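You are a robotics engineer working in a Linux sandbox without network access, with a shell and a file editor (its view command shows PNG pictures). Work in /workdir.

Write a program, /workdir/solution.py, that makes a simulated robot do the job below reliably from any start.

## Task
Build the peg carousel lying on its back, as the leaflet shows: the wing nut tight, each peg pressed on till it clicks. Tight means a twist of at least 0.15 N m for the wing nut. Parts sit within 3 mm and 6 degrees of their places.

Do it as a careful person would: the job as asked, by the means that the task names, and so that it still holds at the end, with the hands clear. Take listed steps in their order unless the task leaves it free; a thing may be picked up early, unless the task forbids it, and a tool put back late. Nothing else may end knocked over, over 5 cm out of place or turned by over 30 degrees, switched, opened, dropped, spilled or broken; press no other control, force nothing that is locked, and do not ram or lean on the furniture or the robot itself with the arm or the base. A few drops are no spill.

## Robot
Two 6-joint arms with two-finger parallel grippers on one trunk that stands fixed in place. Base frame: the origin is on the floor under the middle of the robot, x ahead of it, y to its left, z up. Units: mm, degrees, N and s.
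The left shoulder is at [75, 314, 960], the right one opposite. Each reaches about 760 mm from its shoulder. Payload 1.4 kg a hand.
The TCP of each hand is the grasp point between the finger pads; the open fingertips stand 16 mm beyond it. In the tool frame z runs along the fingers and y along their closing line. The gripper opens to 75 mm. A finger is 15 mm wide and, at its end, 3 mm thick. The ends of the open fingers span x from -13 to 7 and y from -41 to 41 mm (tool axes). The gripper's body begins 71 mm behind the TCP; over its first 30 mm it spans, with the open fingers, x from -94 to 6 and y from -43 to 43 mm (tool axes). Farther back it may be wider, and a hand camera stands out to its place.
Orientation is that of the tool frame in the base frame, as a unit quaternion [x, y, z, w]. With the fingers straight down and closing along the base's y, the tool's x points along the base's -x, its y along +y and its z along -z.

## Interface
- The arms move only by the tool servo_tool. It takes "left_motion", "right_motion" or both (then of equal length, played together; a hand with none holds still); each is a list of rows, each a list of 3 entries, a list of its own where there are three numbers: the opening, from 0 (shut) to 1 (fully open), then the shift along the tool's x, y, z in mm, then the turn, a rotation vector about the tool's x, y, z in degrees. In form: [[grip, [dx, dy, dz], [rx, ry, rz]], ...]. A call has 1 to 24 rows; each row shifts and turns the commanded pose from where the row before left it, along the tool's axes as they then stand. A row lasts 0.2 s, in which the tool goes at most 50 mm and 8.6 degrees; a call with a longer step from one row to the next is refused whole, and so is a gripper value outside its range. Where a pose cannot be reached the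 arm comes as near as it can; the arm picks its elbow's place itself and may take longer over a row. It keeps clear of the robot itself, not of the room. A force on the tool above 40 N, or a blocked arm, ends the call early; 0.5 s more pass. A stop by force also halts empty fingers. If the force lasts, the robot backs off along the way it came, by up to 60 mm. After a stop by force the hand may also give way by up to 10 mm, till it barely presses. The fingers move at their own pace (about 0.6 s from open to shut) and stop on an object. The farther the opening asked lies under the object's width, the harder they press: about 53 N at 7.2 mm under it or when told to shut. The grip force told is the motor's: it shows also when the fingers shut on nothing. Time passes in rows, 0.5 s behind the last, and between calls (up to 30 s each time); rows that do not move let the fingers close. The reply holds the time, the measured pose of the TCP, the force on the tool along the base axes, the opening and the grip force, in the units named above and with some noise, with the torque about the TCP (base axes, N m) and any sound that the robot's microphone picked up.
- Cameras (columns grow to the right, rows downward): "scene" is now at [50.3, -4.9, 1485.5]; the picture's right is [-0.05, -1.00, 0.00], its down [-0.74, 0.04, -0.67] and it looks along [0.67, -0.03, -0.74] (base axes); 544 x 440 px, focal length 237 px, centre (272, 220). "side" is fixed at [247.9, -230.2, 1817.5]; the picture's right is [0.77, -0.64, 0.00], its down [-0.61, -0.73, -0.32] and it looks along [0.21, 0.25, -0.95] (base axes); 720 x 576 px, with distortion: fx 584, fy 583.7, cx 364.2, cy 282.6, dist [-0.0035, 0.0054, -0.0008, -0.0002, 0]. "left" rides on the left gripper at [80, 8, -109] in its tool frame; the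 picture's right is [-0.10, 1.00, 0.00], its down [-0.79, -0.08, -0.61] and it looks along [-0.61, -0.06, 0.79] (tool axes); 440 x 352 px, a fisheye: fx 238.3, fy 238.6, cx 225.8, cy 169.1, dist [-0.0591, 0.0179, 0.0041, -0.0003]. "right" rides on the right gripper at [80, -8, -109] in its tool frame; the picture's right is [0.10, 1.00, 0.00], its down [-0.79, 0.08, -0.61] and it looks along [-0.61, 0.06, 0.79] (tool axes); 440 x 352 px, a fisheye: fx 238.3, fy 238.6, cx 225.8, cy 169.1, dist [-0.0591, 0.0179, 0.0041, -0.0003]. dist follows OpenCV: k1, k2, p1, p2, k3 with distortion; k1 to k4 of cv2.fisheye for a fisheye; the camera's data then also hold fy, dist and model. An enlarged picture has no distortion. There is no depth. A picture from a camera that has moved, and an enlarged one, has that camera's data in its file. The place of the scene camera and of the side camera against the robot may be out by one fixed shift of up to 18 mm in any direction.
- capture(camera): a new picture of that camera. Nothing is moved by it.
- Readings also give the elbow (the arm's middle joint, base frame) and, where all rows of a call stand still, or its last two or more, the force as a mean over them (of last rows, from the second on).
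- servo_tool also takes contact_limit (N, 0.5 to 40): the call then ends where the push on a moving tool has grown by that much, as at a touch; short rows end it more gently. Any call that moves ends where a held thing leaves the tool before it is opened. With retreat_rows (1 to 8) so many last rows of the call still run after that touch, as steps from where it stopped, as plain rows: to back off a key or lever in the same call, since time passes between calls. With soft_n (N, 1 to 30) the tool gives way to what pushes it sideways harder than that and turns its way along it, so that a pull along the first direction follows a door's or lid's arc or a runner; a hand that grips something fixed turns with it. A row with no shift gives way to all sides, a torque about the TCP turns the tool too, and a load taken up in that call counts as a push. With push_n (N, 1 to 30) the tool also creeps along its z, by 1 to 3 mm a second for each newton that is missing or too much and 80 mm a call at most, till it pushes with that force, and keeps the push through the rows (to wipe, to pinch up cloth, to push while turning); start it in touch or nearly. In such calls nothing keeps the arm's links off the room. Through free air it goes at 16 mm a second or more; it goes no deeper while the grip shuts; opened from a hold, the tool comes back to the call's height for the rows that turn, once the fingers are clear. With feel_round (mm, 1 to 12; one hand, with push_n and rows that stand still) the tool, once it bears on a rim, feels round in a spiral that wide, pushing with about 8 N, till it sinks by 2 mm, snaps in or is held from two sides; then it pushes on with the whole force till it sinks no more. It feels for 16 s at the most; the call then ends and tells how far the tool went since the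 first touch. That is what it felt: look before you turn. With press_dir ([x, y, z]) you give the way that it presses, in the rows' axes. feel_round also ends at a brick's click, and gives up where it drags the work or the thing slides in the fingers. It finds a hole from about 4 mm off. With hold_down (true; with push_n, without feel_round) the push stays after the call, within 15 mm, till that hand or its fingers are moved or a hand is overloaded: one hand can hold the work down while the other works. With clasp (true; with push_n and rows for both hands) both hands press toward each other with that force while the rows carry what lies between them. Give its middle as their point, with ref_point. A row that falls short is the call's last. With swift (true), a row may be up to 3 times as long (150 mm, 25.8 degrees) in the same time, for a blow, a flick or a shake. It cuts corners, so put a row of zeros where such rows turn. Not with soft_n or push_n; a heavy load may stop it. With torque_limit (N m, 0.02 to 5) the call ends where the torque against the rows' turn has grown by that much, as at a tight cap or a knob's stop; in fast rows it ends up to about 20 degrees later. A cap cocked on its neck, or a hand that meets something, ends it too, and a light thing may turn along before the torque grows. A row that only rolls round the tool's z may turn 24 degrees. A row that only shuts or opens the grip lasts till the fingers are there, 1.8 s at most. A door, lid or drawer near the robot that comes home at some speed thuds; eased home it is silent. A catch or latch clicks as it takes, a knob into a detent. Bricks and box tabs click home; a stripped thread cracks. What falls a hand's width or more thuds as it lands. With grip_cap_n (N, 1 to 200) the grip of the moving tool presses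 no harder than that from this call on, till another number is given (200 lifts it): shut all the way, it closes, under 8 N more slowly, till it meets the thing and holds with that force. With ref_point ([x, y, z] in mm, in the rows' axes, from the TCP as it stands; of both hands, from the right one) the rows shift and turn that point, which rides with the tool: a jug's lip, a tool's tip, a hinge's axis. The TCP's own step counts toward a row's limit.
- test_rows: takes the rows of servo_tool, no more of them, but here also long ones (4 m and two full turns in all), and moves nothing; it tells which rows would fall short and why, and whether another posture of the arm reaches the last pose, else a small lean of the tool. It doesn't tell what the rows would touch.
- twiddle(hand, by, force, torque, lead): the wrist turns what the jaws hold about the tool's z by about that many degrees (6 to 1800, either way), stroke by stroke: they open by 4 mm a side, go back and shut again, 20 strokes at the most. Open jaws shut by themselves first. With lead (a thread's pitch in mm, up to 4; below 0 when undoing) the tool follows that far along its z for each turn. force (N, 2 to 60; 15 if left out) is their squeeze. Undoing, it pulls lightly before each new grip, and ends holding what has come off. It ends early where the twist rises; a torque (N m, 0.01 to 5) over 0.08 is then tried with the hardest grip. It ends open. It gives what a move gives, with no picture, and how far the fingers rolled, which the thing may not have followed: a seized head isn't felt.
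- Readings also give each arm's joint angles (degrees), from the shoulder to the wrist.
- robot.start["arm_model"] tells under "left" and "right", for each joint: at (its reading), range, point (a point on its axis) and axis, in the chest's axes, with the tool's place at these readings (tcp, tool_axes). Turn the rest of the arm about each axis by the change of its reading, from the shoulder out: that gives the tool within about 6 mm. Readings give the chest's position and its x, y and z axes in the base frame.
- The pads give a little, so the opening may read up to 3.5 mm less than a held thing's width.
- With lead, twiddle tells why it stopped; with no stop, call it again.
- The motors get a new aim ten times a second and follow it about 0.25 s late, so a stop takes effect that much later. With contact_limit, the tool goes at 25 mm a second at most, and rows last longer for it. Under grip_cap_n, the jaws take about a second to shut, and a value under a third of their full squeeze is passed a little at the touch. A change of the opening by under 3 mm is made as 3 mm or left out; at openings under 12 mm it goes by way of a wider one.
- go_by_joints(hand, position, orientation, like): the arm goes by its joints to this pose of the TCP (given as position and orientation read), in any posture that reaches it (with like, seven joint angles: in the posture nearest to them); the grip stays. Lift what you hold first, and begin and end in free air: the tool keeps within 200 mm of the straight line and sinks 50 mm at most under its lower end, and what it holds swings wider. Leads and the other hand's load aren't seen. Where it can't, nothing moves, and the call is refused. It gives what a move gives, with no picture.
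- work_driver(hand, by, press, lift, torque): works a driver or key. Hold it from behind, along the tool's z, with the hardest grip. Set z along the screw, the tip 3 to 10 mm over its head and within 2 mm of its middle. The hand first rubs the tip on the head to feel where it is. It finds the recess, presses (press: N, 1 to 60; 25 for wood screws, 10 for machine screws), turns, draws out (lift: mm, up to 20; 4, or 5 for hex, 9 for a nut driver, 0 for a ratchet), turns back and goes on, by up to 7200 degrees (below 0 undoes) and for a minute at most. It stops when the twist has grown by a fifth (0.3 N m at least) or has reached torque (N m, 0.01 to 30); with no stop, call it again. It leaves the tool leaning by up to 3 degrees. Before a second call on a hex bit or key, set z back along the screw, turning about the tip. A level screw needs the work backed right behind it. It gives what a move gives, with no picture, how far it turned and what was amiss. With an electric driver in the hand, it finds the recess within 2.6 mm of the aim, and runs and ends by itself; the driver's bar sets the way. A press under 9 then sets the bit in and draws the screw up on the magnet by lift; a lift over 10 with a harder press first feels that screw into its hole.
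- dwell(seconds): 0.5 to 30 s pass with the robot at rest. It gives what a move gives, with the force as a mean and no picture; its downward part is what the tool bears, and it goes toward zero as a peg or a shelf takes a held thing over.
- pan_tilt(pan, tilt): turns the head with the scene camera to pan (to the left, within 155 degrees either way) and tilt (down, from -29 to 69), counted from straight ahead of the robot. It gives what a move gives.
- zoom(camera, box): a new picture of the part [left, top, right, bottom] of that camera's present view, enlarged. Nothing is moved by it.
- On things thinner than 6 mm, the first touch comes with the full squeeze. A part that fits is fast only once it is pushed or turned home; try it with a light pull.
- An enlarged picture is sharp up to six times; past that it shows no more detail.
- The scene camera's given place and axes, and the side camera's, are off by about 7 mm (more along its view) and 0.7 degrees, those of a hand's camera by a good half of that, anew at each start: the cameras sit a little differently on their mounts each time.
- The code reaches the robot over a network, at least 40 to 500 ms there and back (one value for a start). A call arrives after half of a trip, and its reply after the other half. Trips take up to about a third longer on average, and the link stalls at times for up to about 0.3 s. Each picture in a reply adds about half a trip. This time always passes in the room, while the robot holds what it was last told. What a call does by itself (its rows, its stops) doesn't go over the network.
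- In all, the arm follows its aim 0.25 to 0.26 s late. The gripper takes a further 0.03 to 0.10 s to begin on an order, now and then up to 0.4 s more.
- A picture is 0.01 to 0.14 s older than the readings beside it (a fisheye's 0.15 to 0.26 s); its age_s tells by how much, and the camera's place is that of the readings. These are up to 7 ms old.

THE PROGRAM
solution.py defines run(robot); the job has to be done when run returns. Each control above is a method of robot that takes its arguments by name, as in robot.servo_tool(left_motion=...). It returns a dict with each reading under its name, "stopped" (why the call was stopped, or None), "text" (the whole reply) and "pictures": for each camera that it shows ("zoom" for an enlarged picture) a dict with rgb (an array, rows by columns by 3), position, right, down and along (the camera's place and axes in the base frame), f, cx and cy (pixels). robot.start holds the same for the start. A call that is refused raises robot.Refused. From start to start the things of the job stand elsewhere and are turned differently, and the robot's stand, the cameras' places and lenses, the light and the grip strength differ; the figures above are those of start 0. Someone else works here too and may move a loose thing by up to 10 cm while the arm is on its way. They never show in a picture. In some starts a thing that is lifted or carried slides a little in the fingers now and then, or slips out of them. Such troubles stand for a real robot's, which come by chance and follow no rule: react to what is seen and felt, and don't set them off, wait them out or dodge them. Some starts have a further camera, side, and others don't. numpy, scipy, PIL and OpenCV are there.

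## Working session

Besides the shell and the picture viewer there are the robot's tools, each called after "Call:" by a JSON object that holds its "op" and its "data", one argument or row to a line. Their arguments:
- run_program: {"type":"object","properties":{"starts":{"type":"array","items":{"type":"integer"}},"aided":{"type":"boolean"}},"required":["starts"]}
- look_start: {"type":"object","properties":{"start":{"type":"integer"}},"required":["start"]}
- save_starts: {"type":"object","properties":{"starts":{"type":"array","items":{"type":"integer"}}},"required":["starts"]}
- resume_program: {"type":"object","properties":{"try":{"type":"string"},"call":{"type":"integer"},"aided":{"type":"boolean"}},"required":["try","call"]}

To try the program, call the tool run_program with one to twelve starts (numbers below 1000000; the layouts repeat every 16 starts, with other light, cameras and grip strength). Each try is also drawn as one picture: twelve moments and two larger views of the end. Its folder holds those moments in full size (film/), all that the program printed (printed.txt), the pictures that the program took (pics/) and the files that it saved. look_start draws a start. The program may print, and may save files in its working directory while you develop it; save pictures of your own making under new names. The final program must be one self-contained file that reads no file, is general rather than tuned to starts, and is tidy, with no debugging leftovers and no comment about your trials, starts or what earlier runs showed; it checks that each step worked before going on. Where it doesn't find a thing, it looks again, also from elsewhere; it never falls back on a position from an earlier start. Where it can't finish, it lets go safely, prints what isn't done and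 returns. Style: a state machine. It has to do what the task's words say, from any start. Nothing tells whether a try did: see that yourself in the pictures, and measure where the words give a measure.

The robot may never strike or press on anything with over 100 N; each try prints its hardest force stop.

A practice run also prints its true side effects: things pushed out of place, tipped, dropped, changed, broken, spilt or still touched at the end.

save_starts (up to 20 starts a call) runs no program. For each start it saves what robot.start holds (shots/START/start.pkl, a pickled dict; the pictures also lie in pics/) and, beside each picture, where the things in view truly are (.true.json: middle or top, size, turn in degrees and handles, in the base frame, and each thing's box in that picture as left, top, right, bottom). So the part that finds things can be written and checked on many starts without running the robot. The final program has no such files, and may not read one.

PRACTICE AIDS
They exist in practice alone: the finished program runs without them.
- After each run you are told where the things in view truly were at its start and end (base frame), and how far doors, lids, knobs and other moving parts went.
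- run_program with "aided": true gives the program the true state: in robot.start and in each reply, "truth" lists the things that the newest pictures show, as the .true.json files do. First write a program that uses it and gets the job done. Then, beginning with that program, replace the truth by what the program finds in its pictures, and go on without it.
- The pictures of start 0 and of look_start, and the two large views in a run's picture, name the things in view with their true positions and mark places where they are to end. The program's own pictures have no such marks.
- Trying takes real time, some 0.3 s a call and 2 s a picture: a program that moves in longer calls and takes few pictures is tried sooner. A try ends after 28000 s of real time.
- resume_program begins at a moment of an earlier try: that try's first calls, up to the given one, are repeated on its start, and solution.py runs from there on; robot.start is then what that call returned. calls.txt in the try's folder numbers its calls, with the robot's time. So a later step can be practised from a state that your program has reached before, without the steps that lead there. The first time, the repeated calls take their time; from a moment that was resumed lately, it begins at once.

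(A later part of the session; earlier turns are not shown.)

```bash
cd /workdir && cat src/d_view.py src/e_kin.py
```

```text
# ---------------------------------------------------------------------------------------------
# Pictures, and fitting shapes to their edges
# ---------------------------------------------------------------------------------------------
class View:
    """A picture without distortion, with the pose of its camera."""

    def __init__(self, picture, camera=None):
        self.rgb = np.ascontiguousarray(picture["rgb"][..., :3], np.float32)
        self.f = picture["f"]
        self.centre = np.array([picture["cx"], picture["cy"]]) - 0.5
        axes = np.array([picture["right"], picture["down"], picture["along"]]).T
        given = pose(picture["position"], Rotation.from_matrix(axes).as_matrix())
        self.camera = given if camera is None else camera
        self.size = np.array(self.rgb.shape[1::-1])
        self.screens = []

    def project(self, points):
        local = apply(inv(self.camera), points)
        return self.f * local[..., :2] / np.maximum(local[..., 2:], 1e-3) + self.centre

    def rays(self, pixels):
        pixels = np.asarray(pixels, float)
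        local = np.concatenate([(pixels - self.centre) / self.f, np.ones(pixels.shape[:-1] + (1,))], -1)
        return unit(local) @ self.camera[:3, :3].T

    def at_height(self, pixels, z):
        rays, eye = self.rays(pixels), self.camera[:3, 3]
        return eye + rays * (z - eye[2]) / np.minimum(rays[..., 2:], -1e-3)

    def contains(self, pixels, margin=0):
        return np.all((pixels >= margin) & (pixels <= self.size - 1 - margin), axis=-1)

    def sample(self, pixels, image=None):
        pixels = np.asarray(pixels, np.float32)
        return cv2.remap(self.rgb if image is None else image, pixels[..., 0], pixels[..., 1],
                         cv2.INTER_LINEAR, borderMode=cv2.BORDER_REPLICATE)


def zoom_box(lens, local, least=40):
    """The square part of a camera's whole picture that holds these points (in the camera's axes)."""
    sideways = np.linalg.norm(local[:, :2], axis=1) + 1e-9
    angle = np.minimum(np.arctan2(sideways, local[:, 2]), 1.2)
    if lens.get("model") == "fisheye":
        bent = angle * np.polyval(np.r_[lens["dist"][::-1], 1], angle ** 2)
    else:
        bent = np.tan(angle)
    pixels = lens["f"] * local[:, :2] * (bent / sideways)[:, None] + (lens["cx"], lens["cy"])
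    size = np.array(lens["rgb"].shape[1::-1])
    low, high = np.clip(pixels.min(0), 0, size), np.clip(pixels.max(0), 0, size)
    half = np.minimum(max((high - low).max(), least) / 2, size / 2)
    middle = np.clip((low + high) / 2, half, size - half)
    return [float(v) for v in np.r_[middle - half, middle + half]]


class Edges:
    """The visible edge points of a posed shape, with the contrast to be expected across each."""

    def __init__(self, view, shape, T, others=(), coarse=False, most=700):
        outline_only = coarse and shape.colour in CHROMA
        eye = apply(inv(T), view.camera[:3, 3])
        point, along, n1, n2 = shape.edges.transpose(1, 0, 2)
        front1, front2 = ((unit(eye - point) * n).sum(1) > 0 for n in (n1, n2))
        sharp = (n1 * n2).sum(1) < 0.9
        keep = (front1 != front2) | (front1 & sharp & (not outline_only))
        keep &= view.contains(view.project(apply(T, point)), 4)
        index = np.flatnonzero(keep)
        index = index[np.linspace(0, len(index) - 1, min(len(index), 2 * most)).astype(int)]
        point, along, is_rim = point[index], along[index], shape.is_rim[index]
        world = apply(T, point)
        pixel = view.project(world)
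        tangent = view.project(apply(T, point + 0.1 * along)) - pixel
        across = unit(tangent)[:, ::-1] * (1, -1)
        distance = np.linalg.norm(world - view.camera[:3, 3], axis=1)
        things = [(shape, T)] + list(others) + view.screens
        steps = np.array([0, -1, 1, -3, 3])[:, None, None]
        hits = cast_all(things, view.camera[:3, 3], view.rays((pixel + steps * across).reshape(-1, 2)))
        depth, normal, colour = (a.reshape((5, len(index)) + a.shape[1:]) for a in hits)
        seen = (depth[0] > distance - 0.4) & np.all(depth[3:] > distance - 6, axis=0)
        seen &= ~np.any(colour == HIDDEN, axis=0)
        seen &= np.linalg.norm(tangent, axis=1) > 0.025 * view.f / distance
        own = colour[1:3] == shape.colour
        outline = own[0] != own[1]
        crease = own[0] & own[1] & ((normal[1] * normal[2]).sum(1) < 0.9)
        light = normal[1:3, :, 2]
        self.weights = np.zeros((len(index), 3))
        self.signed = np.ones(len(index), bool)
        inward = np.where(own[1], 1.0, -1.0)
        if shape.colour in CHROMA:
            self.weights[outline] = np.outer(inward, CHROMA[shape.colour])[outline]
        elif shape.colour == BLACK:
            self.weights[outline] = -inward[outline, None] / 3
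            crease[:] = False
        else:
            self.weights[outline] = inward[outline, None] / 3
            self.signed[outline] = np.where(own[1], light[1], light[0])[outline] > 0.6
        self.weights[crease] = np.where(light[1] > light[0], 1.0, -1.0)[crease, None] / 3
        self.signed[crease] = np.abs(light[1] - light[0])[crease] > 0.2
        to_top = view.project(apply(T, point - 0.1 * n2[index] * (1, 1, 0))) - pixel
        self.weights[is_rim] = np.sign((to_top * across).sum(1))[is_rim, None] / 3
        self.signed[is_rim] = True
        use = seen & (outline | ((crease | is_rim) & (not outline_only)))
        self.point, self.along = point[use], along[use]
        self.weights, self.signed = self.weights[use], self.signed[use]
        self.sway = np.zeros((len(self.point), 3, 0))

    def locate(self, view, T):
        pixel = view.project(apply(T, self.point))
        tangent = unit(view.project(apply(T, self.point + 0.1 * self.along)) - pixel)
        return pixel, tangent, tangent[:, ::-1] * (1, -1)

    def search(self, view, T, reach):
        """Where the picture has its best fitting edge across each point, and how strong it is."""
        pixel, tangent, across = self.locate(view, T)
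        step = 0.5 if reach < 8 else 1.0
        offsets = np.arange(-reach - 3, reach + 3.01, step)
        line = pixel[:, None] + offsets[:, None] * across[:, None]
        rgb = sum(view.sample(line + k * tangent[:, None]) for k in (-1.3, 0, 1.3)) / 3
        slope = ndimage.gaussian_filter1d(np.einsum("nkc,nc->nk", rgb, self.weights),
                                          0.9 / step, axis=1, order=1) / step
        slope = np.where(self.signed[:, None], slope, np.abs(slope))
        contrast = slope / (ndimage.uniform_filter1d(rgb.mean(2), int(5 / step), axis=1) + 25)
        peak = (slope > np.roll(slope, 1, 1)) & (slope >= np.roll(slope, -1, 1)) & (np.abs(offsets) <= reach)
        merit = peak * np.sqrt(np.clip(contrast, 0, 0.1)) * np.exp(-(offsets / reach) ** 2)
        best = np.clip(merit.argmax(1), 1, len(offsets) - 2)
        rows = np.arange(len(best))
        before, at, after = (slope[rows, best + k] for k in (-1, 0, 1))
        fine = np.clip(0.5 * (before - after) / np.minimum(before - 2 * at + after, -1e-6), -1, 1)
        strength = np.where(merit[rows, best] > 0, np.clip((contrast[rows, best] - 0.006) / 0.03, 0, 1), 0)
        return pixel + (offsets[best] + fine * step)[:, None] * across, across, strength


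class JointedEdges(Edges):
    """The edge points of a jointed body; `sway` is how each moves for a degree at each pivot."""

    def __init__(self, view, body, T, others, coarse):
        placed = [(shape, T @ local) for shape, local, _ in body.members]
        parts = []
        for k, (shape, local, pivot) in enumerate(body.members):
            edges = Edges(view, *placed[k], placed[:k] + placed[k + 1:] + list(others), coarse,
                          most=200 if shape is HUB else 90)
            point = apply(local, edges.point)
            sway = np.zeros((len(point), 3, len(body.pivots)))
            if pivot is not None:
                sway[..., pivot] = np.radians(np.cross(UP, point - body.pivots[pivot]))
            parts.append((point, edges.along @ local[:3, :3].T, edges.weights, edges.signed, sway))
        self.point, self.along, self.weights, self.signed, self.sway = map(np.concatenate, zip(*parts))


class Fit:
    """A fitted pose, with the number of edge points in view and the share that the picture has."""

    def __init__(self, T, count=0, share=0.0, spread=None, swings=()):
        self.T, self.count, self.share, self.swings = T, count, share, swings
        self.spread = np.eye(6) * 1e4 if spread is None else spread

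    def good(self, share=0.55, count=40):
        return self.share >= share and self.count >= count

    def merit(self):
        return self.share * self.count / (self.count + 20)


def fit_shape(view, shape, start, slack, others=(), reaches=(16, 8, 4, 3, 2.5), prior=None):
    """Moves a shape from `start` till its edges lie on those of the picture.

    `slack` is how far it may stray from the prior: mm along, then degrees about, its own axes."""
    T = start.copy()
    prior = start if prior is None else prior
    swings = np.zeros(len(shape.pivots))
    stiffness = np.diag(np.r_[1 / np.square(slack), 4.0, swings + 0.3])
    for reach in reaches:
        edges = (JointedEdges if len(swings) else Edges)(view, shape, T, others, reach > 6)
        if len(edges.point) < 12:
            return Fit(T)
        bright = edges.signed * np.sign(edges.weights.sum(1).round(3))
        rest, bleed = edges.point, 0.0
        edges.point = rest + edges.sway @ swings
        for _ in range(2):
            target, across, strength = edges.search(view, T, reach)
            for narrowing in (1.0, 0.7, 0.5, 0.5):
                local = apply(inv(view.camera) @ T, edges.point)
                pixel = view.f * local[:, :2] / local[:, 2:] + view.centre
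                miss = ((target - pixel) * across).sum(1) - bleed * bright
                pull = np.c_[across, -(across * local[:, :2]).sum(1) / local[:, 2]] * view.f / local[:, 2:]
                pull = pull @ view.camera[:3, :3].T @ T[:3, :3]
                J = np.c_[pull, np.radians(np.cross(edges.point, pull)), bright, np.einsum("ni,nik->nk", pull, edges.sway)]
                weight = strength * np.clip(1 - (miss / (reach * narrowing * 1.3)) ** 2, 0, 1) ** 2
                weight = weight / (0.35 * reach) ** 2 * min(1.0, (150 + 30 * len(swings)) / len(miss))
                off = inv(prior) @ T
                H = J.T @ (J * weight[:, None]) + stiffness
                move = np.linalg.solve(H, J.T @ (weight * miss) - stiffness @ np.r_[off[:3, 3], rotvec(off), bleed, swings])
                T, bleed, swings = T @ pose(move[:3], rot(move[3:6])), bleed + move[6], swings + move[7:]
                edges.point = rest + edges.sway @ swings
    found = (np.abs(miss) < 1.3) & (strength > 0.1)
    return Fit(T, len(found), found.mean(), np.linalg.inv(H)[:6, :6], swings)


def search_shape(view, shape, guess, radius, turns=(0,), rises=(0,), others=(), keep=3):
    """The likeliest poses of a shape that is shifted sideways from `guess` and turned about the vertical."""
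    middle = apply(guess, shape.middle)
    scale = view.f / np.linalg.norm(middle - view.camera[:3, 3])
    blur = max(1.5 * scale, 1.2)
    smooth = cv2.GaussianBlur(view.rgb, (0, 0), blur)
    tone = smooth @ np.float32(CHROMA.get(shape.colour, (1 / 3, 1 / 3, 1 / 3)))
    slope = np.dstack(np.gradient(tone)[::-1]) * blur / (smooth.mean(2, keepdims=True) + 25)
    slope = np.float32(slope / (np.linalg.norm(slope, axis=2, keepdims=True) + 0.03))
    slope[[0, -1]] = slope[:, [0, -1]] = 0
    steps = np.arange(-radius, radius + 0.1, 2.0)
    grid = np.array([(x, y, 0) for x in steps for y in steps if np.hypot(x, y) <= radius + 0.1])
    found = []
    for turn, rise in itertools.product(turns, rises):
        T = pose(middle + rise * UP, rot(turn * UP)) @ pose(-middle) @ guess
        edges = Edges(view, shape, T, others, coarse=True, most=130)
        if len(edges.point) < 10:
            continue
        across = edges.locate(view, T)[2]
        sign = np.sign(edges.weights @ CHROMA.get(shape.colour, (1, 1, 1)))
        pixels = view.project(apply(T, edges.point) + grid[:, None])
        response = (view.sample(pixels, slope) * across).sum(2) * sign
        score = np.where(edges.signed, response, 0.7 * np.abs(response)).sum(1) / (len(sign) + 10)
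        for _ in range(keep):
            best = score.argmax()
            found.append((score[best], shifted(T, grid[best])))
            score[np.linalg.norm(grid - grid[best], axis=1) < 8] = -1
    chosen = []
    for score, T in sorted(found, key=lambda item: -item[0]):
        if len(chosen) < keep and all(shape.distance(T, other) > 6 for other in chosen):
            chosen.append(T)
    return chosen


def find_shape(view, shape, guess, radius, others=(), turns=(0,), slack=(10, 10, 10, 4, 4, 8)):
    """The best fit of a shape that is thought to stand within a radius of `guess`."""
    best = Fit(guess)
    if radius < 10:
        best = fit_shape(view, shape, guess, slack, others)
    if not best.good(0.7):
        for start in search_shape(view, shape, guess, max(radius, 4), turns, (-8, 0, 8) if radius > 20 else (0,), others):
            if not best.good(0.8):
                reaches = (16, 8, 4, 3, 2.5) if radius >= 10 else (6, 4, 3, 2.5)
                best = max(best, fit_shape(view, shape, start, slack, others, reaches), key=Fit.merit)
    return best


# ---------------------------------------------------------------------------------------------
# Kinematics. Joints: swing, shoulder, elbow, wrist pitch, wrist yaw, roll
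# ---------------------------------------------------------------------------------------------
SHOULDER_Z, SHOULDER_OUT, UPPER_ARM, FOREARM, WRIST_LINK = 960.0, 20.0, 263.9, 252.3, 74.0
WRIST_TO_TCP = np.array([44.1, 0.0, 166.3])
JOINT_LOW = np.array([-140.0, -88.0, 9.0, -74.2, -88.0, -118.0])
JOINT_HIGH = np.array([140.0, 118.0, 161.0, 101.7, 88.0, 118.0])
WORKING_POSTURE = np.array([0.0, 47.5, 64.0, 68.5, 0.0, 0.0])


class Chain:
    """An arm whose joints read short by `zero`. At the working posture the TCP's place reads true even so."""

    def __init__(self, shoulder, zero=np.zeros(6)):
        self.base, self.zero = np.array([shoulder[0], shoulder[1], SHOULDER_Z]), zero
        self.base = self.base + (self.forward(WORKING_POSTURE - zero) - self.forward(WORKING_POSTURE))[:3, 3]

    def forward(self, q):
        q = q + self.zero
        a = np.radians(np.cumsum(q[1:4]))
        links = np.array([UPPER_ARM, FOREARM, WRIST_LINK])
        swing = about(2, q[0])
        R = swing @ about(1, q[1:4].sum()) @ about(0, q[4]) @ about(2, q[5])
        wrist = self.base + swing @ (SHOULDER_OUT + links @ np.sin(a), 0, links @ np.cos(a))
        return pose(wrist + R @ WRIST_TO_TCP, R)

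    def inverse(self, T):
        """The joint angles for a pose; the elbow comes out negative where it is out of reach."""
        x, y, z = T[:3, 3] - T[:3, :3] @ WRIST_TO_TCP - self.base
        swing = np.degrees(np.arctan2(y, x))
        R = about(2, -swing) @ T[:3, :3]
        pitch = np.arctan2(R[0, 2], R[2, 2]) % (2 * np.pi)
        out = np.hypot(x, y) - SHOULDER_OUT - WRIST_LINK * np.sin(pitch)
        up = z - WRIST_LINK * np.cos(pitch)
        cosine = (out ** 2 + up ** 2 - UPPER_ARM ** 2 - FOREARM ** 2) / (2 * UPPER_ARM * FOREARM)
        elbow = np.arccos(max(cosine, -1)) if cosine <= 1 else -np.arccosh(cosine)
        shoulder = np.arctan2(out, up) - np.arctan2(FOREARM * np.sin(elbow), UPPER_ARM + FOREARM * np.cos(elbow))
        return np.r_[swing, np.degrees([shoulder, elbow, pitch - shoulder - elbow,
                                        np.arcsin(np.clip(-R[1, 2], -1, 1)), np.arctan2(R[1, 0], R[1, 1])])] - self.zero

    def levers(self, q, point):
        """For a degree of each joint: how a point of the tool shifts, and how the tool turns."""
        T = self.forward(q)
        moved = [self.forward(q + 0.1 * step) for step in np.eye(6)]
        return np.array([np.r_[apply(M, point) - apply(T, point), rotvec(M @ inv(T))] for M in moved]).T / 0.1

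    def margin(self, T):
        """How many degrees the tightest joint has to spare at this pose."""
        q = self.inverse(T)
        return min((q - JOINT_LOW).min(), (JOINT_HIGH - q).min())

    def within_reach(self, T, margin=8.0):
        """The pose itself, or else the same place with the fingers leaning outward as far as needed."""
        outward = unit((T[:3, 3] - self.base) * (1, 1, 0))
        options = [pose(T[:3, 3], rot(np.cross(outward, UP) * lean) @ T[:3, :3]) for lean in range(0, 70, 3)]
        return max(options, key=lambda option: min(self.margin(option), margin))
```

```bash
cd /workdir && cat src/f_hand.py
```

```text
# ---------------------------------------------------------------------------------------------
# One arm with its gripper and camera. Its joints are soft, stick within a band round their
# aim, and read a few degrees off; `band` and `chain` hold what has been learned about that.
# ---------------------------------------------------------------------------------------------
FULL_OPENING = 75.0
FRICTION_BAND = np.array([0.3, 1.3, 0.8, 0.6, 0.7, 0.6])
STIFFNESS = np.radians([80.0, 80.0, 80.0, 10.0, 10.0, 10.0])
SHOULDER = np.eye(6)[1]
PARKED = np.array([55.0, 0.0, 100.0, 80.0, 0.0, 0.0])
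NOISE = [0.7, 0.4, 0.4]
DRIFT = [0.0, 0.08, 0.08, 0.15, 0.15, 0.05]


class Trouble(Exception):
    """A step did not go as it should."""


class Hand:
    def __init__(self, robot, side):
        self.robot, self.side = robot, side
        self.chain = self.nominal = Chain(robot.start["arm_model"][side]["point"][0])
        self.lens = robot.start["pictures"][side]
        self.doubt = np.diag(np.square([0.4, 1.2, 1.2, 3.0, 2.0, 1.2]))
        self.band = np.array([FRICTION_BAND, FRICTION_BAND])
        self.heard = ""
        self.note(robot.start)
        self.aim = self.read
        self.levelled_at = self.joints
        self.opening = FULL_OPENING
        self.mount = inv(self.read) @ View(self.lens).camera
        self.mount_known = self.parked = False

    def note(self, reply):
        self.reply = reply  # dbg
        self.heard += reply.get("heard") or ""
        self.read = pose(reply[self.side + "_position"],
                         Rotation.from_quat(reply[self.side + "_orientation"]).as_matrix())
        self.joints = self.nominal.inverse(self.read)
        self.width = reply[self.side + "_width"]
        self.force = np.array(reply.get(self.side + "_mean force", reply[self.side + "_force"]))
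        self.twist = reply[self.side + "_torque"][2]
        self.angles = reply[self.side + "_joint angles"]
        return reply

    @property
    def tool(self):
        """The best estimate of where the tool truly is."""
        return self.chain.forward(self.joints)

    def send(self, targets, **options):
        """Plays joint targets, one row each."""
        aims = [self.aim]
        for target in np.clip(targets, JOINT_LOW + 1, JOINT_HIGH - 1):
            last, aim = aims[-1], self.nominal.forward(target)
            count = int(row_share(last, aim) / 0.95) + 1
            aims += [blend(last, aim, share) for share in np.arange(1, count + 1) / count]
        self.parked = False
        for first in range(0, len(aims) - 1, 24):
            way = aims[first:first + 25]
            steps = [inv(a) @ b for a, b in zip(way, way[1:])]
            rows = [[self.opening / FULL_OPENING, s[:3, 3].tolist(), rotvec(s).tolist()] for s in steps]
            reply = self.note(self.robot.servo_tool(**{self.side + "_motion": rows}, **options))
            self.aim = way[-1]
            log_call(self)  # dbg
            if reply["stopped"]:
                self.aim = self.read
                raise Trouble(reply["stopped"])

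    def move(self, commands, pace=0.7, load=None, **options):
        """Follows joint commands in short rows, aiming ahead of them by the friction and any load."""
        steps = [self.joints]
        for command in commands:
            for count in itertools.count(1):
                between = np.linspace(steps[-1], command, count + 1)
                way = [self.chain.forward(q) for q in between]
                if all(row_share(a, b) < pace for a, b in zip(way, way[1:])):
                    break
            steps += list(between[1:])
        lead, targets = np.zeros(6), []
        for last, step in zip(steps, steps[1:]):
            lead = np.clip(lead + 4 * (step - last), -FRICTION_BAND, FRICTION_BAND)
            targets.append(step + lead + (self.give(step, *load) if load else 0))
        self.send(targets + [targets[-1], targets[-1] - lead], **options)

    def nudge(self, step):
        """Turns joints by small angles with a pulse that just overcomes their friction."""
        start, which = self.joints, (np.int32(step > 0), np.arange(6))
        pulse = start + step + np.sign(step) * self.band[which]
        self.send([pulse, pulse, start + step])
        short = np.sign(step) * (start + step - self.joints)
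        self.band[which] = np.clip(self.band[which] + 0.5 * short, 0.3 * FRICTION_BAND, 2.2 * FRICTION_BAND)

    def steer(self, goal, tolerance, point=(0, 0, 0)):
        """Brings a point of the tool close to its goal, the last bit with the wrist alone.

        What is left is an error in the direction in which the shoulder moves the point."""
        for _ in range(14):
            error = self.chain.inverse(goal) - self.joints
            levers = self.chain.levers(self.joints, point)[:3]
            miss = apply(goal, point) - apply(self.tool, point)
            step = error * (np.abs(error) > (np.inf,) * 5 + (0.4 + tolerance / 2,))
            lower, step[3], step[4] = np.linalg.solve(levers[:, [1, 3, 4]], miss - levers @ step)
            lean = np.hypot((error - step)[1:4].sum() - lower, (error - step)[4])
            trace("  steer", miss, lower, lean, step[3:])  # dbg
            if lean > 0.8 + tolerance / 2 or abs(lower) > 0.22 + tolerance / 20:
                step = error * (np.abs(error) > (0.15, 0.15, 0.2, 0.3, 0.3, 0.4))
            elif np.linalg.norm(levers @ step) > tolerance or step[5]:
                step[3:5] *= np.linalg.norm(levers * step, axis=0)[3:5] > tolerance / 2
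            else:
                break
            self.nudge(step)

    def relax(self):
        """Aims at where the joints are, so that the tool neither presses nor pulls."""
        self.send([self.joints])

    def give(self, joints, point, force, twist=(0, 0, 0)):
        """How far the joints must be aimed past their places for the tool to exert this load."""
        levers = self.chain.levers(joints, point)
        return (force @ levers[:3] / np.radians(1000) + twist @ levers[3:]) / STIFFNESS

    def grip(self, opening, **options):
        self.opening = min(opening, FULL_OPENING)
        self.send([self.nominal.inverse(self.aim)] * 2, **options)

    def line(self, *goals):
        """Joint commands for straight moves through these poses."""
        commands = []
        for start, goal in zip((self.tool,) + goals, goals):
            count = int(row_share(start, goal) / 0.6) + 1
            commands += [self.chain.inverse(blend(start, goal, share)) for share in np.arange(1, count + 1) / count]
        return commands

    def raised(self, T, height):
        return self.chain.within_reach(shifted(T, UP * max(0.0, height - T[2, 3])))

    def rise(self, height):
        """Joint commands that go straight up, the fingers leaning only as late as the reach demands."""
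        start = self.tool
        return self.line(*(self.raised(start, z) for z in np.linspace(start[2, 3], max(height, start[2, 3]), 4)))

    def route(self, goal, height):
        """Joint commands that go up to a height, across by the joints, and down to the goal."""
        commands = self.rise(height)
        down = [self.chain.inverse(self.raised(goal, z)) for z in np.linspace(max(height, goal[2, 3]), goal[2, 3], 4)]
        for q in np.linspace(commands[-1], down[0], int(np.abs(down[0] - commands[-1]).max() / 15) + 2)[1:]:
            commands.append(self.chain.inverse(self.raised(self.chain.forward(q), height)))
        return commands + down[1:]

    def reset_aim(self):
        """Makes the commanded pose known again, which drifts over many rows. For free air only."""
        place = self.read
        self.note(self.robot.go_by_joints(hand=self.side, position=place[:3, 3].tolist(),
                                          orientation=Rotation.from_matrix(place[:3, :3]).as_quat().tolist(),
                                          like=list(self.angles)))
        self.aim = place
        trace("reset", self.joints - self.nominal.inverse(place), self.reply["clock"])  # dbg

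    def park(self, height):
        """Moves the hand out of the head's view, open unless it holds something."""
        if not self.parked:
            self.opening = FULL_OPENING * bool(self.opening)
            self.move(self.route(self.chain.forward(PARKED * (np.sign(self.chain.base[1]), 1, 1, 1, 1, 1)), height))
            self.parked = True

    def look(self, points):
        """An enlarged picture that holds these points."""
        camera = self.tool @ self.mount
        reply = self.robot.zoom(camera=self.side, box=zoom_box(self.lens, apply(inv(camera), points)))
        view = View(reply["pictures"]["zoom"], camera)
        view.screens = [(PALM, self.tool)] + [(finger, self.tool @ pose((0, side * self.width / 2, 0)))
                                              for side, finger in FINGERS.items()]
        return view

    def find_fingers(self):
        """Corrects the camera's place on the hand by where its picture shows the open fingers."""
        view = self.look(apply(self.tool, [(6, y, z) for y in (-55, 55) for z in (30, -45)]))
        view.screens = []
        fit = fit_shape(view, OPEN_FINGERS, self.tool, (4, 4, 4, 0.3, 0.3, 0.3), reaches=(30, 20, 12, 8, 5, 3))
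        if fit.good(0.6):
            self.mount, self.mount_known = inv(fit.T) @ view.camera, fit.share > 0.8
        trace("mount", self.mount[:3, 3], fit.share)  # dbg

    def level_by(self, fit, z):
        """Learns the joints' zero errors from a fitted part that is known to stand upright at height z."""
        seen = inv(self.tool) @ fit.T

        def misfit(zero):
            T = Chain(self.nominal.base, zero).forward(self.joints) @ seen
            return np.r_[T[2, 3] - z, np.degrees(T[:2, 2])]

        R = fit.T[:3, :3]
        pick = np.zeros((3, 6))
        pick[0, :3], pick[1, 3:], pick[2, 3:] = R[2], R[1], -R[0]
        noise = 3 * pick @ fit.spread @ pick.T + np.diag(np.square(NOISE))
        moved = min(np.abs(self.joints - self.levelled_at).max() / 40, 1.0)
        self.doubt += np.diag(np.square(DRIFT)) * moved
        zero = self.chain.zero
        J = np.array([misfit(zero + step) - misfit(zero) for step in np.eye(6)]).T
        gain = self.doubt @ J.T @ np.linalg.inv(J @ self.doubt @ J.T + noise)
        self.chain = Chain(self.nominal.base, zero - gain @ misfit(zero))
        self.doubt = (np.eye(6) - gain @ J) @ self.doubt
        self.levelled_at = self.joints
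        return self.tool @ seen


def row_share(a, b):
    """How much of the longest row of servo_tool the step from pose a to pose b takes."""
    step = inv(a) @ b
    turn = np.degrees(np.arccos(np.clip((np.trace(step[:3, :3]) - 1) / 2, -1, 1)))
    return max(np.linalg.norm(step[:3, 3]) / 50, turn / 8.6)
```

```bash
cd /workdir && cat src/g_find.py src/h_plan.py src/i_table.py
```

```text
# ---------------------------------------------------------------------------------------------
# Finding things in a picture without knowing where they are
# ---------------------------------------------------------------------------------------------
WORK_AREA = ((130.0, 720.0), (-620.0, 620.0))
TRAY_HALF = 133.0
CELL = 2.0


def plan_of(view, z, image):
    """A picture redrawn from above at height z: its values, where it has any, and the cells' places."""
    x, y = np.meshgrid(*(np.arange(low, high, CELL) for low, high in WORK_AREA), indexing="ij")
    places = np.dstack([x, y, np.full(x.shape, z)])
    pixels = view.project(places)
    inside = view.contains(pixels, 2)
    window = ndimage.find_objects(inside.astype(int))
    window = window[0] if window else (slice(0, 4), slice(0, 4))
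    return view.sample(pixels[window], np.float32(image)), inside[window], places[window]


def peaks(score, least, spacing, most):
    score = score.copy()
    rows, columns = np.indices(score.shape)
    for _ in range(most):
        best = np.unravel_index(score.argmax(), score.shape)
        if score[best] < least:
            return
        yield best
        score[np.hypot(rows - best[0], columns - best[1]) < spacing / CELL] = -np.inf


def find_rectangles(view, z, half, lighter, yaws, least, spacing, most):
    """Poses of rectangles at height z that are lighter, or else darker, than what is round them."""
    light, inside, places = plan_of(view, z, np.log(cv2.GaussianBlur(view.rgb.mean(2), (0, 0), 0.7) + 20))
    slopes = np.array(np.gradient(cv2.GaussianBlur(light, (0, 0), 0.8))) * inside
    slopes /= np.linalg.norm(slopes, axis=0) + 0.03
    reach = int(np.hypot(*half) / CELL) + 3
    offsets = np.dstack(np.mgrid[-reach:reach + 1, -reach:reach + 1]) * CELL
    scores = []
    for yaw in yaws:
        body = np.clip((half - np.abs(offsets @ about(2, yaw)[:2, :2])).min(2) / CELL + 0.5, 0, 1)
        outline = np.array(np.gradient(body))
        outline /= np.linalg.norm(outline, axis=0).sum() * (1 if lighter else -1)
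        scores.append(sum(cv2.filter2D(np.float32(s), -1, np.float32(o), borderType=cv2.BORDER_CONSTANT)
                          for s, o in zip(slopes, outline)))
    return [flat(*places[cell], yaws[np.argmax([s[cell] for s in scores])])
            for cell in peaks(np.max(scores, axis=0), least, spacing, most)]


def find_trays(view):
    return find_rectangles(view, TABLE_Z + 10, (TRAY_HALF, TRAY_HALF), False, np.arange(0, 90, 3), 0.2, 260, 2)


def find_table_edge(view):
    """How far ahead the light table top begins."""
    light, inside, places = plan_of(view, TABLE_Z, np.log(view.rgb.mean(2) + 20))
    middle = np.abs(places[0, :, 1]) < 160
    profile = np.median(light[:, middle], axis=1)
    level = np.percentile(profile[inside[:, middle].all(1) & (places[:, 0, 0] > 380)], 70)
    on_top = ndimage.binary_opening(ndimage.binary_closing(profile > level - 0.45, np.ones(2)), np.ones(30))
    return places[on_top.argmax(), 0, 0]


def colour_mask(view, colour):
    smooth = cv2.GaussianBlur(view.rgb, (0, 0), 0.8)
    lit = smooth[smooth.mean(2) >= np.median(smooth.mean(2))]
    smooth /= np.median(lit / (lit.mean(1, keepdims=True) + 1), axis=0)
    chroma = smooth - smooth.mean(2, keepdims=True)
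    tint = chroma @ unit(CHROMA[colour])
    return (tint > 0.09 * (smooth.mean(2) + 40)) & (tint > 0.85 * np.linalg.norm(chroma, axis=2))


def seeds(view, shape):
    """Places that look like this kind of part, each with the ways it may be turned."""
    if shape is ARM:
        bars = find_rectangles(view, TRAY_Z + ARM_TOP, (56.0, 7.0), True, np.arange(0, 180, 5), 0.2, 24, 9)
        return [(T[:3, 3], yaw_of(T) + np.array([0, 180])) for T in bars]
    size, least, most, yaws = {DISC: (12, 0.3, 4, [0]), NUT: (7, 0.2, 5, range(0, 180, 20)),
                               PEG: (10, 0.15, 9, range(0, 180, 30))}[shape]
    mask, inside, places = plan_of(view, TRAY_Z + shape.middle[2], colour_mask(view, shape.colour))
    density = np.subtract(*(cv2.GaussianBlur(mask, (0, 0), k * size / CELL) for k in (1, 3))) * inside
    tops = np.where(density >= ndimage.maximum_filter(density, 5), density, 0)
    return [(places[cell], yaws) for cell in peaks(tops, least, 2.5 * size, most)]


def spot_hub(view, shape):
    """The hub, found by its round plate, which the disc may cover, and its hook. None if it is not there."""
    teal, _, places = plan_of(view, TABLE_Z + 4, colour_mask(view, TEAL))
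    plate = np.maximum(teal, plan_of(view, TABLE_Z + 4, colour_mask(view, YELLOW))[0])
    offsets = np.dstack(np.mgrid[-62:63, -62:63]) * CELL
    radius = np.linalg.norm(offsets, axis=2)

    def contrast(image, inner, outer):
        kernel = np.float32(inner / inner.sum() - outer / outer.sum())
        return cv2.filter2D(image, -1, kernel, borderType=cv2.BORDER_CONSTANT)

    scores = []
    for yaw in range(0, 360, 5):
        wire = KDTree(apply(flat(0, 0, 0, yaw + HOOK_YAW), HOOK_WIRE)[:, :2]).query(offsets)[0]
        scores.append(contrast(teal, wire < 3, (6 < wire) & (wire < 11) & (radius > 48)))
    score = np.max(scores, axis=0) + contrast(plate, radius < 41, (47 < radius) & (radius < 60))
    for cell in peaks(score, 0.75, 30, 2):
        guess = flat(*places[cell][:2], TABLE_Z, 5 * np.argmax([s[cell] for s in scores]))
        fit = fit_shape(view, shape, guess, (8, 8, 3, 1.5, 1.5, 4), reaches=(8, 6, 4, 3, 2.5))
        trace("hub", score[cell], fit.share, fit.count, (inv(guess) @ fit.T)[:3, 3], rotvec(inv(guess) @ fit.T))  # dbg
        if fit.good(0.5):
            return upright(fit.T, TABLE_Z)
    return None


def spot(views, shape, wanted, floor_at, others=()):
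    """The upright parts of one kind that the pictures show best, besides the `others`."""
    found = []
    for view, place, yaws in ((view, *seed) for view in views for seed in seeds(view, shape)):
        sure = [fit for fit in found if fit.good(0.8)]
        if len(sure) >= wanted:
            break
        taken = [apply(T, shape.middle) for T in [fit.T for fit in sure] + [T for s, T in others if s is shape]]
        if any(np.linalg.norm((place - other)[:2]) < 20 for other in taken):
            continue
        guess = flat(place[0], place[1], floor_at(place), 0) @ pose(-shape.middle * (1, 1, 0))
        around = list(others) + [(shape, fit.T) for fit in sure]
        starts = search_shape(view, shape, guess, 14, yaws, others=around, keep=2)
        fits = [fit_shape(view, shape, T, (8, 8, 3, 1.5, 1.5, 20), around, reaches=(6, 4, 3, 2.5)) for T in starts]
        best = max(fits, key=lambda fit: fit.share, default=Fit(guess))
        if best.good() and all(np.linalg.norm((apply(best.T, shape.middle) - other)[:2]) > 14 for other in taken):
            found.append(best)
    chosen = []
    for fit in sorted(found, key=lambda fit: -fit.share):
        if all(np.linalg.norm(apply(fit.T, shape.middle) - apply(T, shape.middle)) > 14 for T in chosen):
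            chosen.append(fit.T)
    trace("spot", shape.colour, sorted(round(float(fit.share), 2) for fit in found))  # dbg
    return chosen[:wanted]


# ---------------------------------------------------------------------------------------------
# The leaflet's steps, and the choice of grasps
# ---------------------------------------------------------------------------------------------
def block_corners(low, high):
    return np.array(list(itertools.product(*zip(low, high))), float)


class Kind:
    """How one kind of part is handled.

    `pinch` is the point of the part that goes between the pads, `depth` how far beyond the TCP it
    lies then. `entry` is the part's height over its seat when it first touches the pin or stud."""

    def __init__(self, name, shape, side, pinch, depth, yaws, width, opening, period,
                 entry=0.0, tolerance=0.0, rest=0.0, play=(4, 1, 4, 1, 4, 1), focus=None,
                 rolls=(0,), pitches=(0, 8, 12, 16, 19, 22, 25, 28, 34)):
        self.name, self.shape, self.side, self.width, self.opening = name, shape, side, width, opening
        self.period, self.entry, self.tolerance, self.rest, self.play = period, entry, tolerance, rest, play
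        self.focus = block_corners(*focus) if focus else shape.around(pose(), 5)
        self.grasps = [[pose(pinch, tool_turn(yaw, pitch, r)) @ pose((0, 0, -depth)) for r in (roll, 0)]
                       + [0.1 * abs(pitch) + 0.3 * abs(roll)]
                       for yaw in yaws for pitch in pitches for roll in rolls]

    def variants(self, T):
        """The poses that are as good as this one."""
        return [T @ flat(0, 0, 0, yaw) for yaw in range(0, 360, self.period)]


ALL_ROUND = range(0, 360, 15)
HUBS = Kind("hub", HUB, "left", (0, 0, 32), 6.0, ALL_ROUND, 7.8, 36, 360, pitches=(0, 10, 20, 30, 38))
ARMS = Kind("arm", ARM, "left", (33, 0, 11), 10.0, [0], 13.8, 29, 360, PIN_TOP - ARM_UNDERSIDE, 0.9,
            focus=((-10, -10, 0), (60, 10, 20)), rolls=(0, -6, 6, -12, 12, -18, 18))
DISCS = Kind("disc", DISC, "right", (0, 0, 5), 11.5, ALL_ROUND, 54.5, 75, 30, CENTRE_STUD_TOP - ARM_TOP, 1.8,
             play=(4, 4, 4, 3, 3, 1), pitches=(0, 8, 14, 18, 21, 24, 27, 30))
NUTS = Kind("wing nut", NUT, "right", (0, 0, 16), 9.0, (90, 270), 42.0, 68, 30,
            CENTRE_STUD_TOP - ARM_TOP - DISC_TOP, 1.0, 7.0, play=(1, 4, 4, 4, 2, 6), pitches=(10, 14, 18, 20, 22, 24, 27, 30))
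WINGS = Kind("wing nut", NUT, "right", (0, 0, 16), 9.0, (90, 270), 42.0, 75, 180, pitches=(15, 10, 20, 5, 25, 0, 32))
PEGS = Kind("peg", PEG, "right", (0, 0, 52), 4.0, (0, 180), 12.2, 44, 180, ARM_STUD_TOP - ARM_TOP, 1.1, 7.0,
            focus=((-14, -12, -40), (14, 12, 62)), rolls=(0, -6, 6, -12, 12))


class Step:
    """One part's place in the carousel, in the hub's frame, and the step whose part carries it."""

    def __init__(self, kind, seat, carrier=None):
        self.kind, self.seat, self.place, self.carrier = kind, seat, seat, carrier
        self.done, self.tries = False, 0


def leaflet_steps():
    arms = [Step(ARMS, flat(0, 0, 0, slot) @ pose((PIN_RADIUS, 0, 0))) for slot in SLOT_ORDER]
    middle = [Step(DISCS, pose((0, 0, ARM_TOP))), Step(NUTS, pose((0, 0, ARM_TOP + DISC_TOP)))]
    return arms + middle + [Step(PEGS, arm.seat @ pose((ARM_STUD, 0, ARM_TOP)), arm) for arm in arms]


def block(low, high):
    return Solid(block_corners(low, high), HIDDEN, spacing=100)


HAND_BODY = [block((-94, -58, -105), (8, 58, -59)), block((-82, -38, -200), (-6, 38, -105)),
             block((66, -24, -136), (104, 24, -98)), block((-6, -16, -132), (70, 16, -112))]
BARE_FINGERS = {side: finger_shape(side, HIDDEN) for side in (-1, 1)}
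TRUNK = np.array([(x, y, z) for x, z in ((165, 800), (165, 850), (165, 895), (115, 895))
                  for y in range(-400, 401, 25)], float)


def obstacles(things):
    return np.vstack([TRUNK] + [apply(T, shape.outline) for shape, T in things])


def clearance(T, opening, points):
    """About how far the hand at this pose stays from the points and, but for its fingers, the trays."""
    local = apply(inv(T), points)
    local = local[np.linalg.norm(local - (0, 0, -70), axis=1) < 180]
    gaps = [apply(T, solid.corners)[:, 2].min() - TABLE_Z - 13 for solid in HAND_BODY]
    for solids, y in [(HAND_BODY, 0)] + [(BARE_FINGERS[side], side * opening / 2) for side in (-1, 1)]:
        gaps += [((local - (0, y, 0)) @ solid.planes[:, :3].T + solid.planes[:, 3]).max(1).min(initial=99)
                 for solid in solids]
    return min(gaps)


def strain(hand, T, opening=0.0, points=None):
    """0 for an easy pose, more for one near the arm's limits or near other things, inf for no pose."""
    margin = hand.chain.margin(T)
    if margin < 6:
        return np.inf
    gap = 20 if points is None else clearance(T, opening, points)
    return np.inf if gap < 2 else 0.3 * max(0, 22 - margin) + 0.6 * max(0, 10 - gap)


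def choose_grasp(hand, kind, part, seats, points, seat_points=None):
    """The easiest way to take a part and put it in one of the seats: cost, grasp, pose in the hand."""
    best = (np.inf, None, None)
    for grasp, square, cost in sorted(kind.grasps, key=lambda option: option[2]):
        if cost < best[0] and np.isfinite(strain(hand, part @ grasp)):
            cost += strain(hand, part @ grasp, kind.opening, points)
            if cost < best[0]:
                cost += min(strain(hand, seat @ square, kind.width + 12, seat_points) for seat in seats)
                best = min(best, (cost, grasp, inv(square)), key=lambda option: option[0])
    return best


def seat_cost(hand, kind, seat):
    """How hard it is for a hand to bring a part to this seat."""
    best = np.inf
    for grasp, square, cost in kind.grasps:
        if cost < best and np.array_equal(grasp, square):
            best = min(best, cost + strain(hand, seat @ square))
    return best


def hub_way(start, site, turn, count):
    return [flat(*(start[:3, 3] + share * (site - start[:3, 3])), yaw_of(start) + share * turn)
            for share in np.linspace(0, 1, count)]


def overhang(hub, arms, edge):
    """How far the feet of these arms come too near to the table's edge."""
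    return max([0.0] + [edge + 8 - apply(hub @ arm.seat, (ARM_STUD, 0, 0))[0] for arm in arms])


def step_cost(hand, table, hub, step):
    """How hard a step is with the hub at this pose. A peg needs the table under its arm's foot."""
    if step.carrier and overhang(hub, [step.carrier], table.edge):
        return np.inf
    return seat_cost(hand, step.kind, hub @ step.seat)


def choose_shift(worker, movers, table, site):
    """Which hand takes the hub, how, and by how much it turns it so that the next seats are in reach.

    It is taken by its stud, or by the nut once that is on, and then only turned the way that tightens."""
    steps = table.pending(table.pending()[0].kind)
    kind, handle = table.handle()
    arms = [step for step in table.steps if step.kind is ARMS]
    mounted = [step for step in arms if step.done]
    points = obstacles(table.strewn() + [thing for thing in table.built() if thing[0] is PEG])
    options = []
    for turn in range(-180, 181 if kind is HUBS else 1, 5):
        way = hub_way(table.hub, site, turn, 12)
        costs = [step_cost(worker, table, way[-1], step) for step in steps[:4 if steps[0] in arms else 6]]
        cost = np.minimum(costs, 12).sum() + 10 * (min(costs if steps[0].carrier else costs[:1]) > 5) + abs(turn) / 200
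        if mounted and kind is HUBS:
            swept = max(overhang(hub, mounted, table.edge) for hub in way[2:])
            cost += abs(turn) / 100 + overhang(way[-1], arms, table.edge) + swept
        options.append((cost, turn))
    best = (np.inf, None, None, None)
    for cost, turn in sorted(options):
        way = hub_way(table.hub, site, turn, 5 if mounted else 2)
        for hand, (grasp, _, extra) in itertools.product(movers, kind.grasps):
            total = cost + extra + (hand is not worker)
            for hub, near in [(hub, None) for hub in way] + [(way[0], points)]:
                if total < best[0]:
                    total += strain(hand, hub @ handle @ grasp, kind.opening, near) / 2
            best = min(best, (total, hand, grasp, turn), key=lambda option: option[0])
    if best[1] is None:
        raise Trouble("the hub is out of reach")
    return best[1:]


def choose_stroke(hands, place):
    """The hand and grasp that can turn the nut by half a turn, and the nut's yaw at the end of such a stroke."""
    best = (3.0, None, None, None)
    for hand, (rank, (grasp, _, _)) in itertools.product(hands, enumerate(WINGS.grasps[:len(WINGS.grasps) // 2])):
        margins = np.array([hand.chain.margin(flat(*place, yaw) @ grasp) for yaw in range(0, 360, 10)])
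        worst = ndimage.minimum_filter1d(margins, 21, mode="wrap")
        merit = min(worst.max(), 14) - 0.5 * rank + 2 * (hand.side == WINGS.side)
        if worst.max() > 4:
            best = max(best, (merit, hand, grasp, 10 * worst.argmax() - 90), key=lambda option: option[0])
    if best[1] is None:
        raise Trouble("the wing nut is out of reach")
    return best[1:]


def tray_gap(trays, places):
    """How far places lie outside the nearest tray; below zero on a tray."""
    gaps = [np.full(np.shape(places)[:-1], 999.0)]
    for tray in trays:
        out = np.abs(apply(inv(tray), places)[..., :2]) - TRAY_HALF
        gaps.append(np.linalg.norm(np.maximum(out, 0), axis=-1) + np.minimum(out.max(-1), 0))
    return np.min(gaps, axis=0)


def site_costs(hands, table, places):
    """How ill places suit the hub: it needs room for the whole carousel, near to the arms that work on it."""
    room = tray_gap(table.trays, places)
    for shape, T in table.strewn():
        if table.floor_at(T[:3, 3]) == TABLE_Z:
            room = np.minimum(room, np.linalg.norm(places[:, None, :2] - apply(T, shape.box)[:, :2], axis=2).min(1) - 5)
    reach = np.max([np.linalg.norm((places - hand.chain.base)[:, :2], axis=1) for hand in hands], axis=0)
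    inset = places[:, 0] - table.edge
    return (reach / 10 + np.maximum(0, reach - 440) ** 2 / 50 + 0.5 * np.maximum(0, 330 - places[:, 0])
            + 1.5 * np.maximum(0, 138 - inset) + 20 * np.maximum(0, 112 - inset)
            + 0.6 * np.maximum(0, 165 - room) + 8 * np.maximum(0, 142 - room))


def choose_site(hands, table):
    """The best place for the hub, and how much worse its present place is."""
    places = np.array([(x, y, TABLE_Z) for x in range(300, 600, 3) for y in range(-261, 262, 3)] + [table.hub[:3, 3]])
    costs = site_costs(hands, table, places)
    return places[costs.argmin()], costs[-1] - costs.min()
# ---------------------------------------------------------------------------------------------
# What is known of the things on the table
# ---------------------------------------------------------------------------------------------
class Part:
    def __init__(self, kind, T):
        self.kind, self.T = kind, T


class Table:
    def __init__(self, robot):
        self.robot = robot
        self.steps = leaflet_steps()
        self.hub, self.loose, self.trays, self.edge = None, [], [], None
        self.anchor, self.parts_confirmed = None, False
        self.nut = next(step for step in self.steps if step.kind is NUTS)
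        self.tight = False

    def pending(self, kind=None):
        return [step for step in self.steps if not step.done and kind in (None, step.kind)]

    def riders(self, but=None):
        return [(step.kind.shape, step.place) for step in self.steps if step.done and step is not but]

    def carousel(self):
        return Loaded(HUB, self.riders())

    def jointed(self):
        """The carousel as built so far, with the arms' play in their slots."""
        arms = self.steps[:6]
        members = [(step.kind.shape, step.place, arms.index(step.carrier or step) if (step.carrier or step) in arms else None)
                   for step in self.steps if step.done and step is not self.nut]
        return Jointed([(HUB, pose(), None)] + members, [arm.seat[:3, 3] for arm in arms])

    def swing(self, angles):
        """Takes in by how much each arm, with its peg, stands turned from where it was thought to."""
        for arm, peg, angle in zip(self.steps[:6], self.steps[-6:], angles):
            arm.place = arm.seat @ flat(0, 0, 0, np.clip(yaw_of(inv(arm.seat) @ arm.place) + angle, -5, 5))
            peg.place = arm.place @ inv(arm.seat) @ peg.seat

    def built(self, but=None):
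        return [(HUB, self.hub)] + [(shape, self.hub @ T) for shape, T in self.riders(but)]

    def strewn(self, but=None):
        return [(part.kind.shape, part.T) for part in self.loose if part is not but]

    def handle(self):
        """What the hub is held by to move it, and where on the hub that is."""
        return (WINGS, self.nut.place) if self.nut.done else (HUBS, pose())

    def floor_at(self, place):
        return TRAY_Z if tray_gap(self.trays, place) < 0 else TABLE_Z

    def pictures(self):
        """From the head: the whole table, then its middle, left and right."""
        self.robot.pan_tilt(pan=0, tilt=58)
        lens = self.robot.capture(camera="scene")["pictures"]["scene"]
        camera = View(lens).camera
        for area in (((120, 720), (-540, 540)), ((230, 690), (-210, 210)),
                     ((230, 690), (90, 500)), ((230, 690), (-500, -90))):
            corners = list(itertools.product(*area, (TABLE_Z, TABLE_Z + 60)))
            reply = self.robot.zoom(camera="scene", box=zoom_box(lens, apply(inv(camera), corners)))
            yield View(reply["pictures"]["zoom"])

    def survey(self, in_hand=None):
        whole, middle, left, right = self.pictures()
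        self.trays, self.edge = find_trays(whole), find_table_edge(whole)
        self.hub = self.find_hub([middle, left, right])
        self.loose, self.anchor, self.parts_confirmed = [], None, False
        trace("seated", [(int(step.done), round(self.seated(middle, step), 2)) for step in self.steps])  # dbg
        for kind in (PEGS, DISCS, NUTS, ARMS):
            views = [left, middle, right] if kind is ARMS else [right, middle, left]
            wanted = len(self.pending(kind)) - (kind is in_hand)
            found = spot(views, kind.shape, wanted, self.floor_at, self.built() + self.strewn())
            self.loose += [Part(kind, upright(T, self.floor_at(apply(T, kind.shape.middle)))) for T in found]
        for view in (middle, left, right):  # dbg
            show(view, self.built() + self.strewn(), "survey", index=True)  # dbg

    def seated(self, view, step):
        """How much of a part's outline the picture shows at its seat."""
        fit = fit_shape(view, step.kind.shape, self.hub @ step.place, (1.5, 1.5, 1, 0.5, 0.5, 2), self.built(step), (4, 3, 2.5))
        return fit.merit()

    def find_hub(self, views):
        for view in views:
            hub = spot_hub(view, self.carousel())
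            if hub is not None:
                return hub
        raise Trouble("the hub is not to be seen")

    def anchor_to(self, side, hub):
        """Shifts all that the head has seen to where one hand, which has found the hub, takes it to be."""
        by = hub[:3, 3] - self.hub[:3, 3]
        self.anchor, self.hub, self.edge = side, hub, self.edge + by[0]
        self.trays = [shifted(tray, by) for tray in self.trays]
        for part in self.loose:
            part.T = shifted(part.T, by)

    def confirm(self, part, seen):
        """Takes in where the hand has found a part; the first such find corrects the others too."""
        by = seen[:3, 3] - part.T[:3, 3]
        for other in [] if self.parts_confirmed else self.loose:
            other.T = shifted(other.T, by)
        part.T, self.parts_confirmed = seen, True
```

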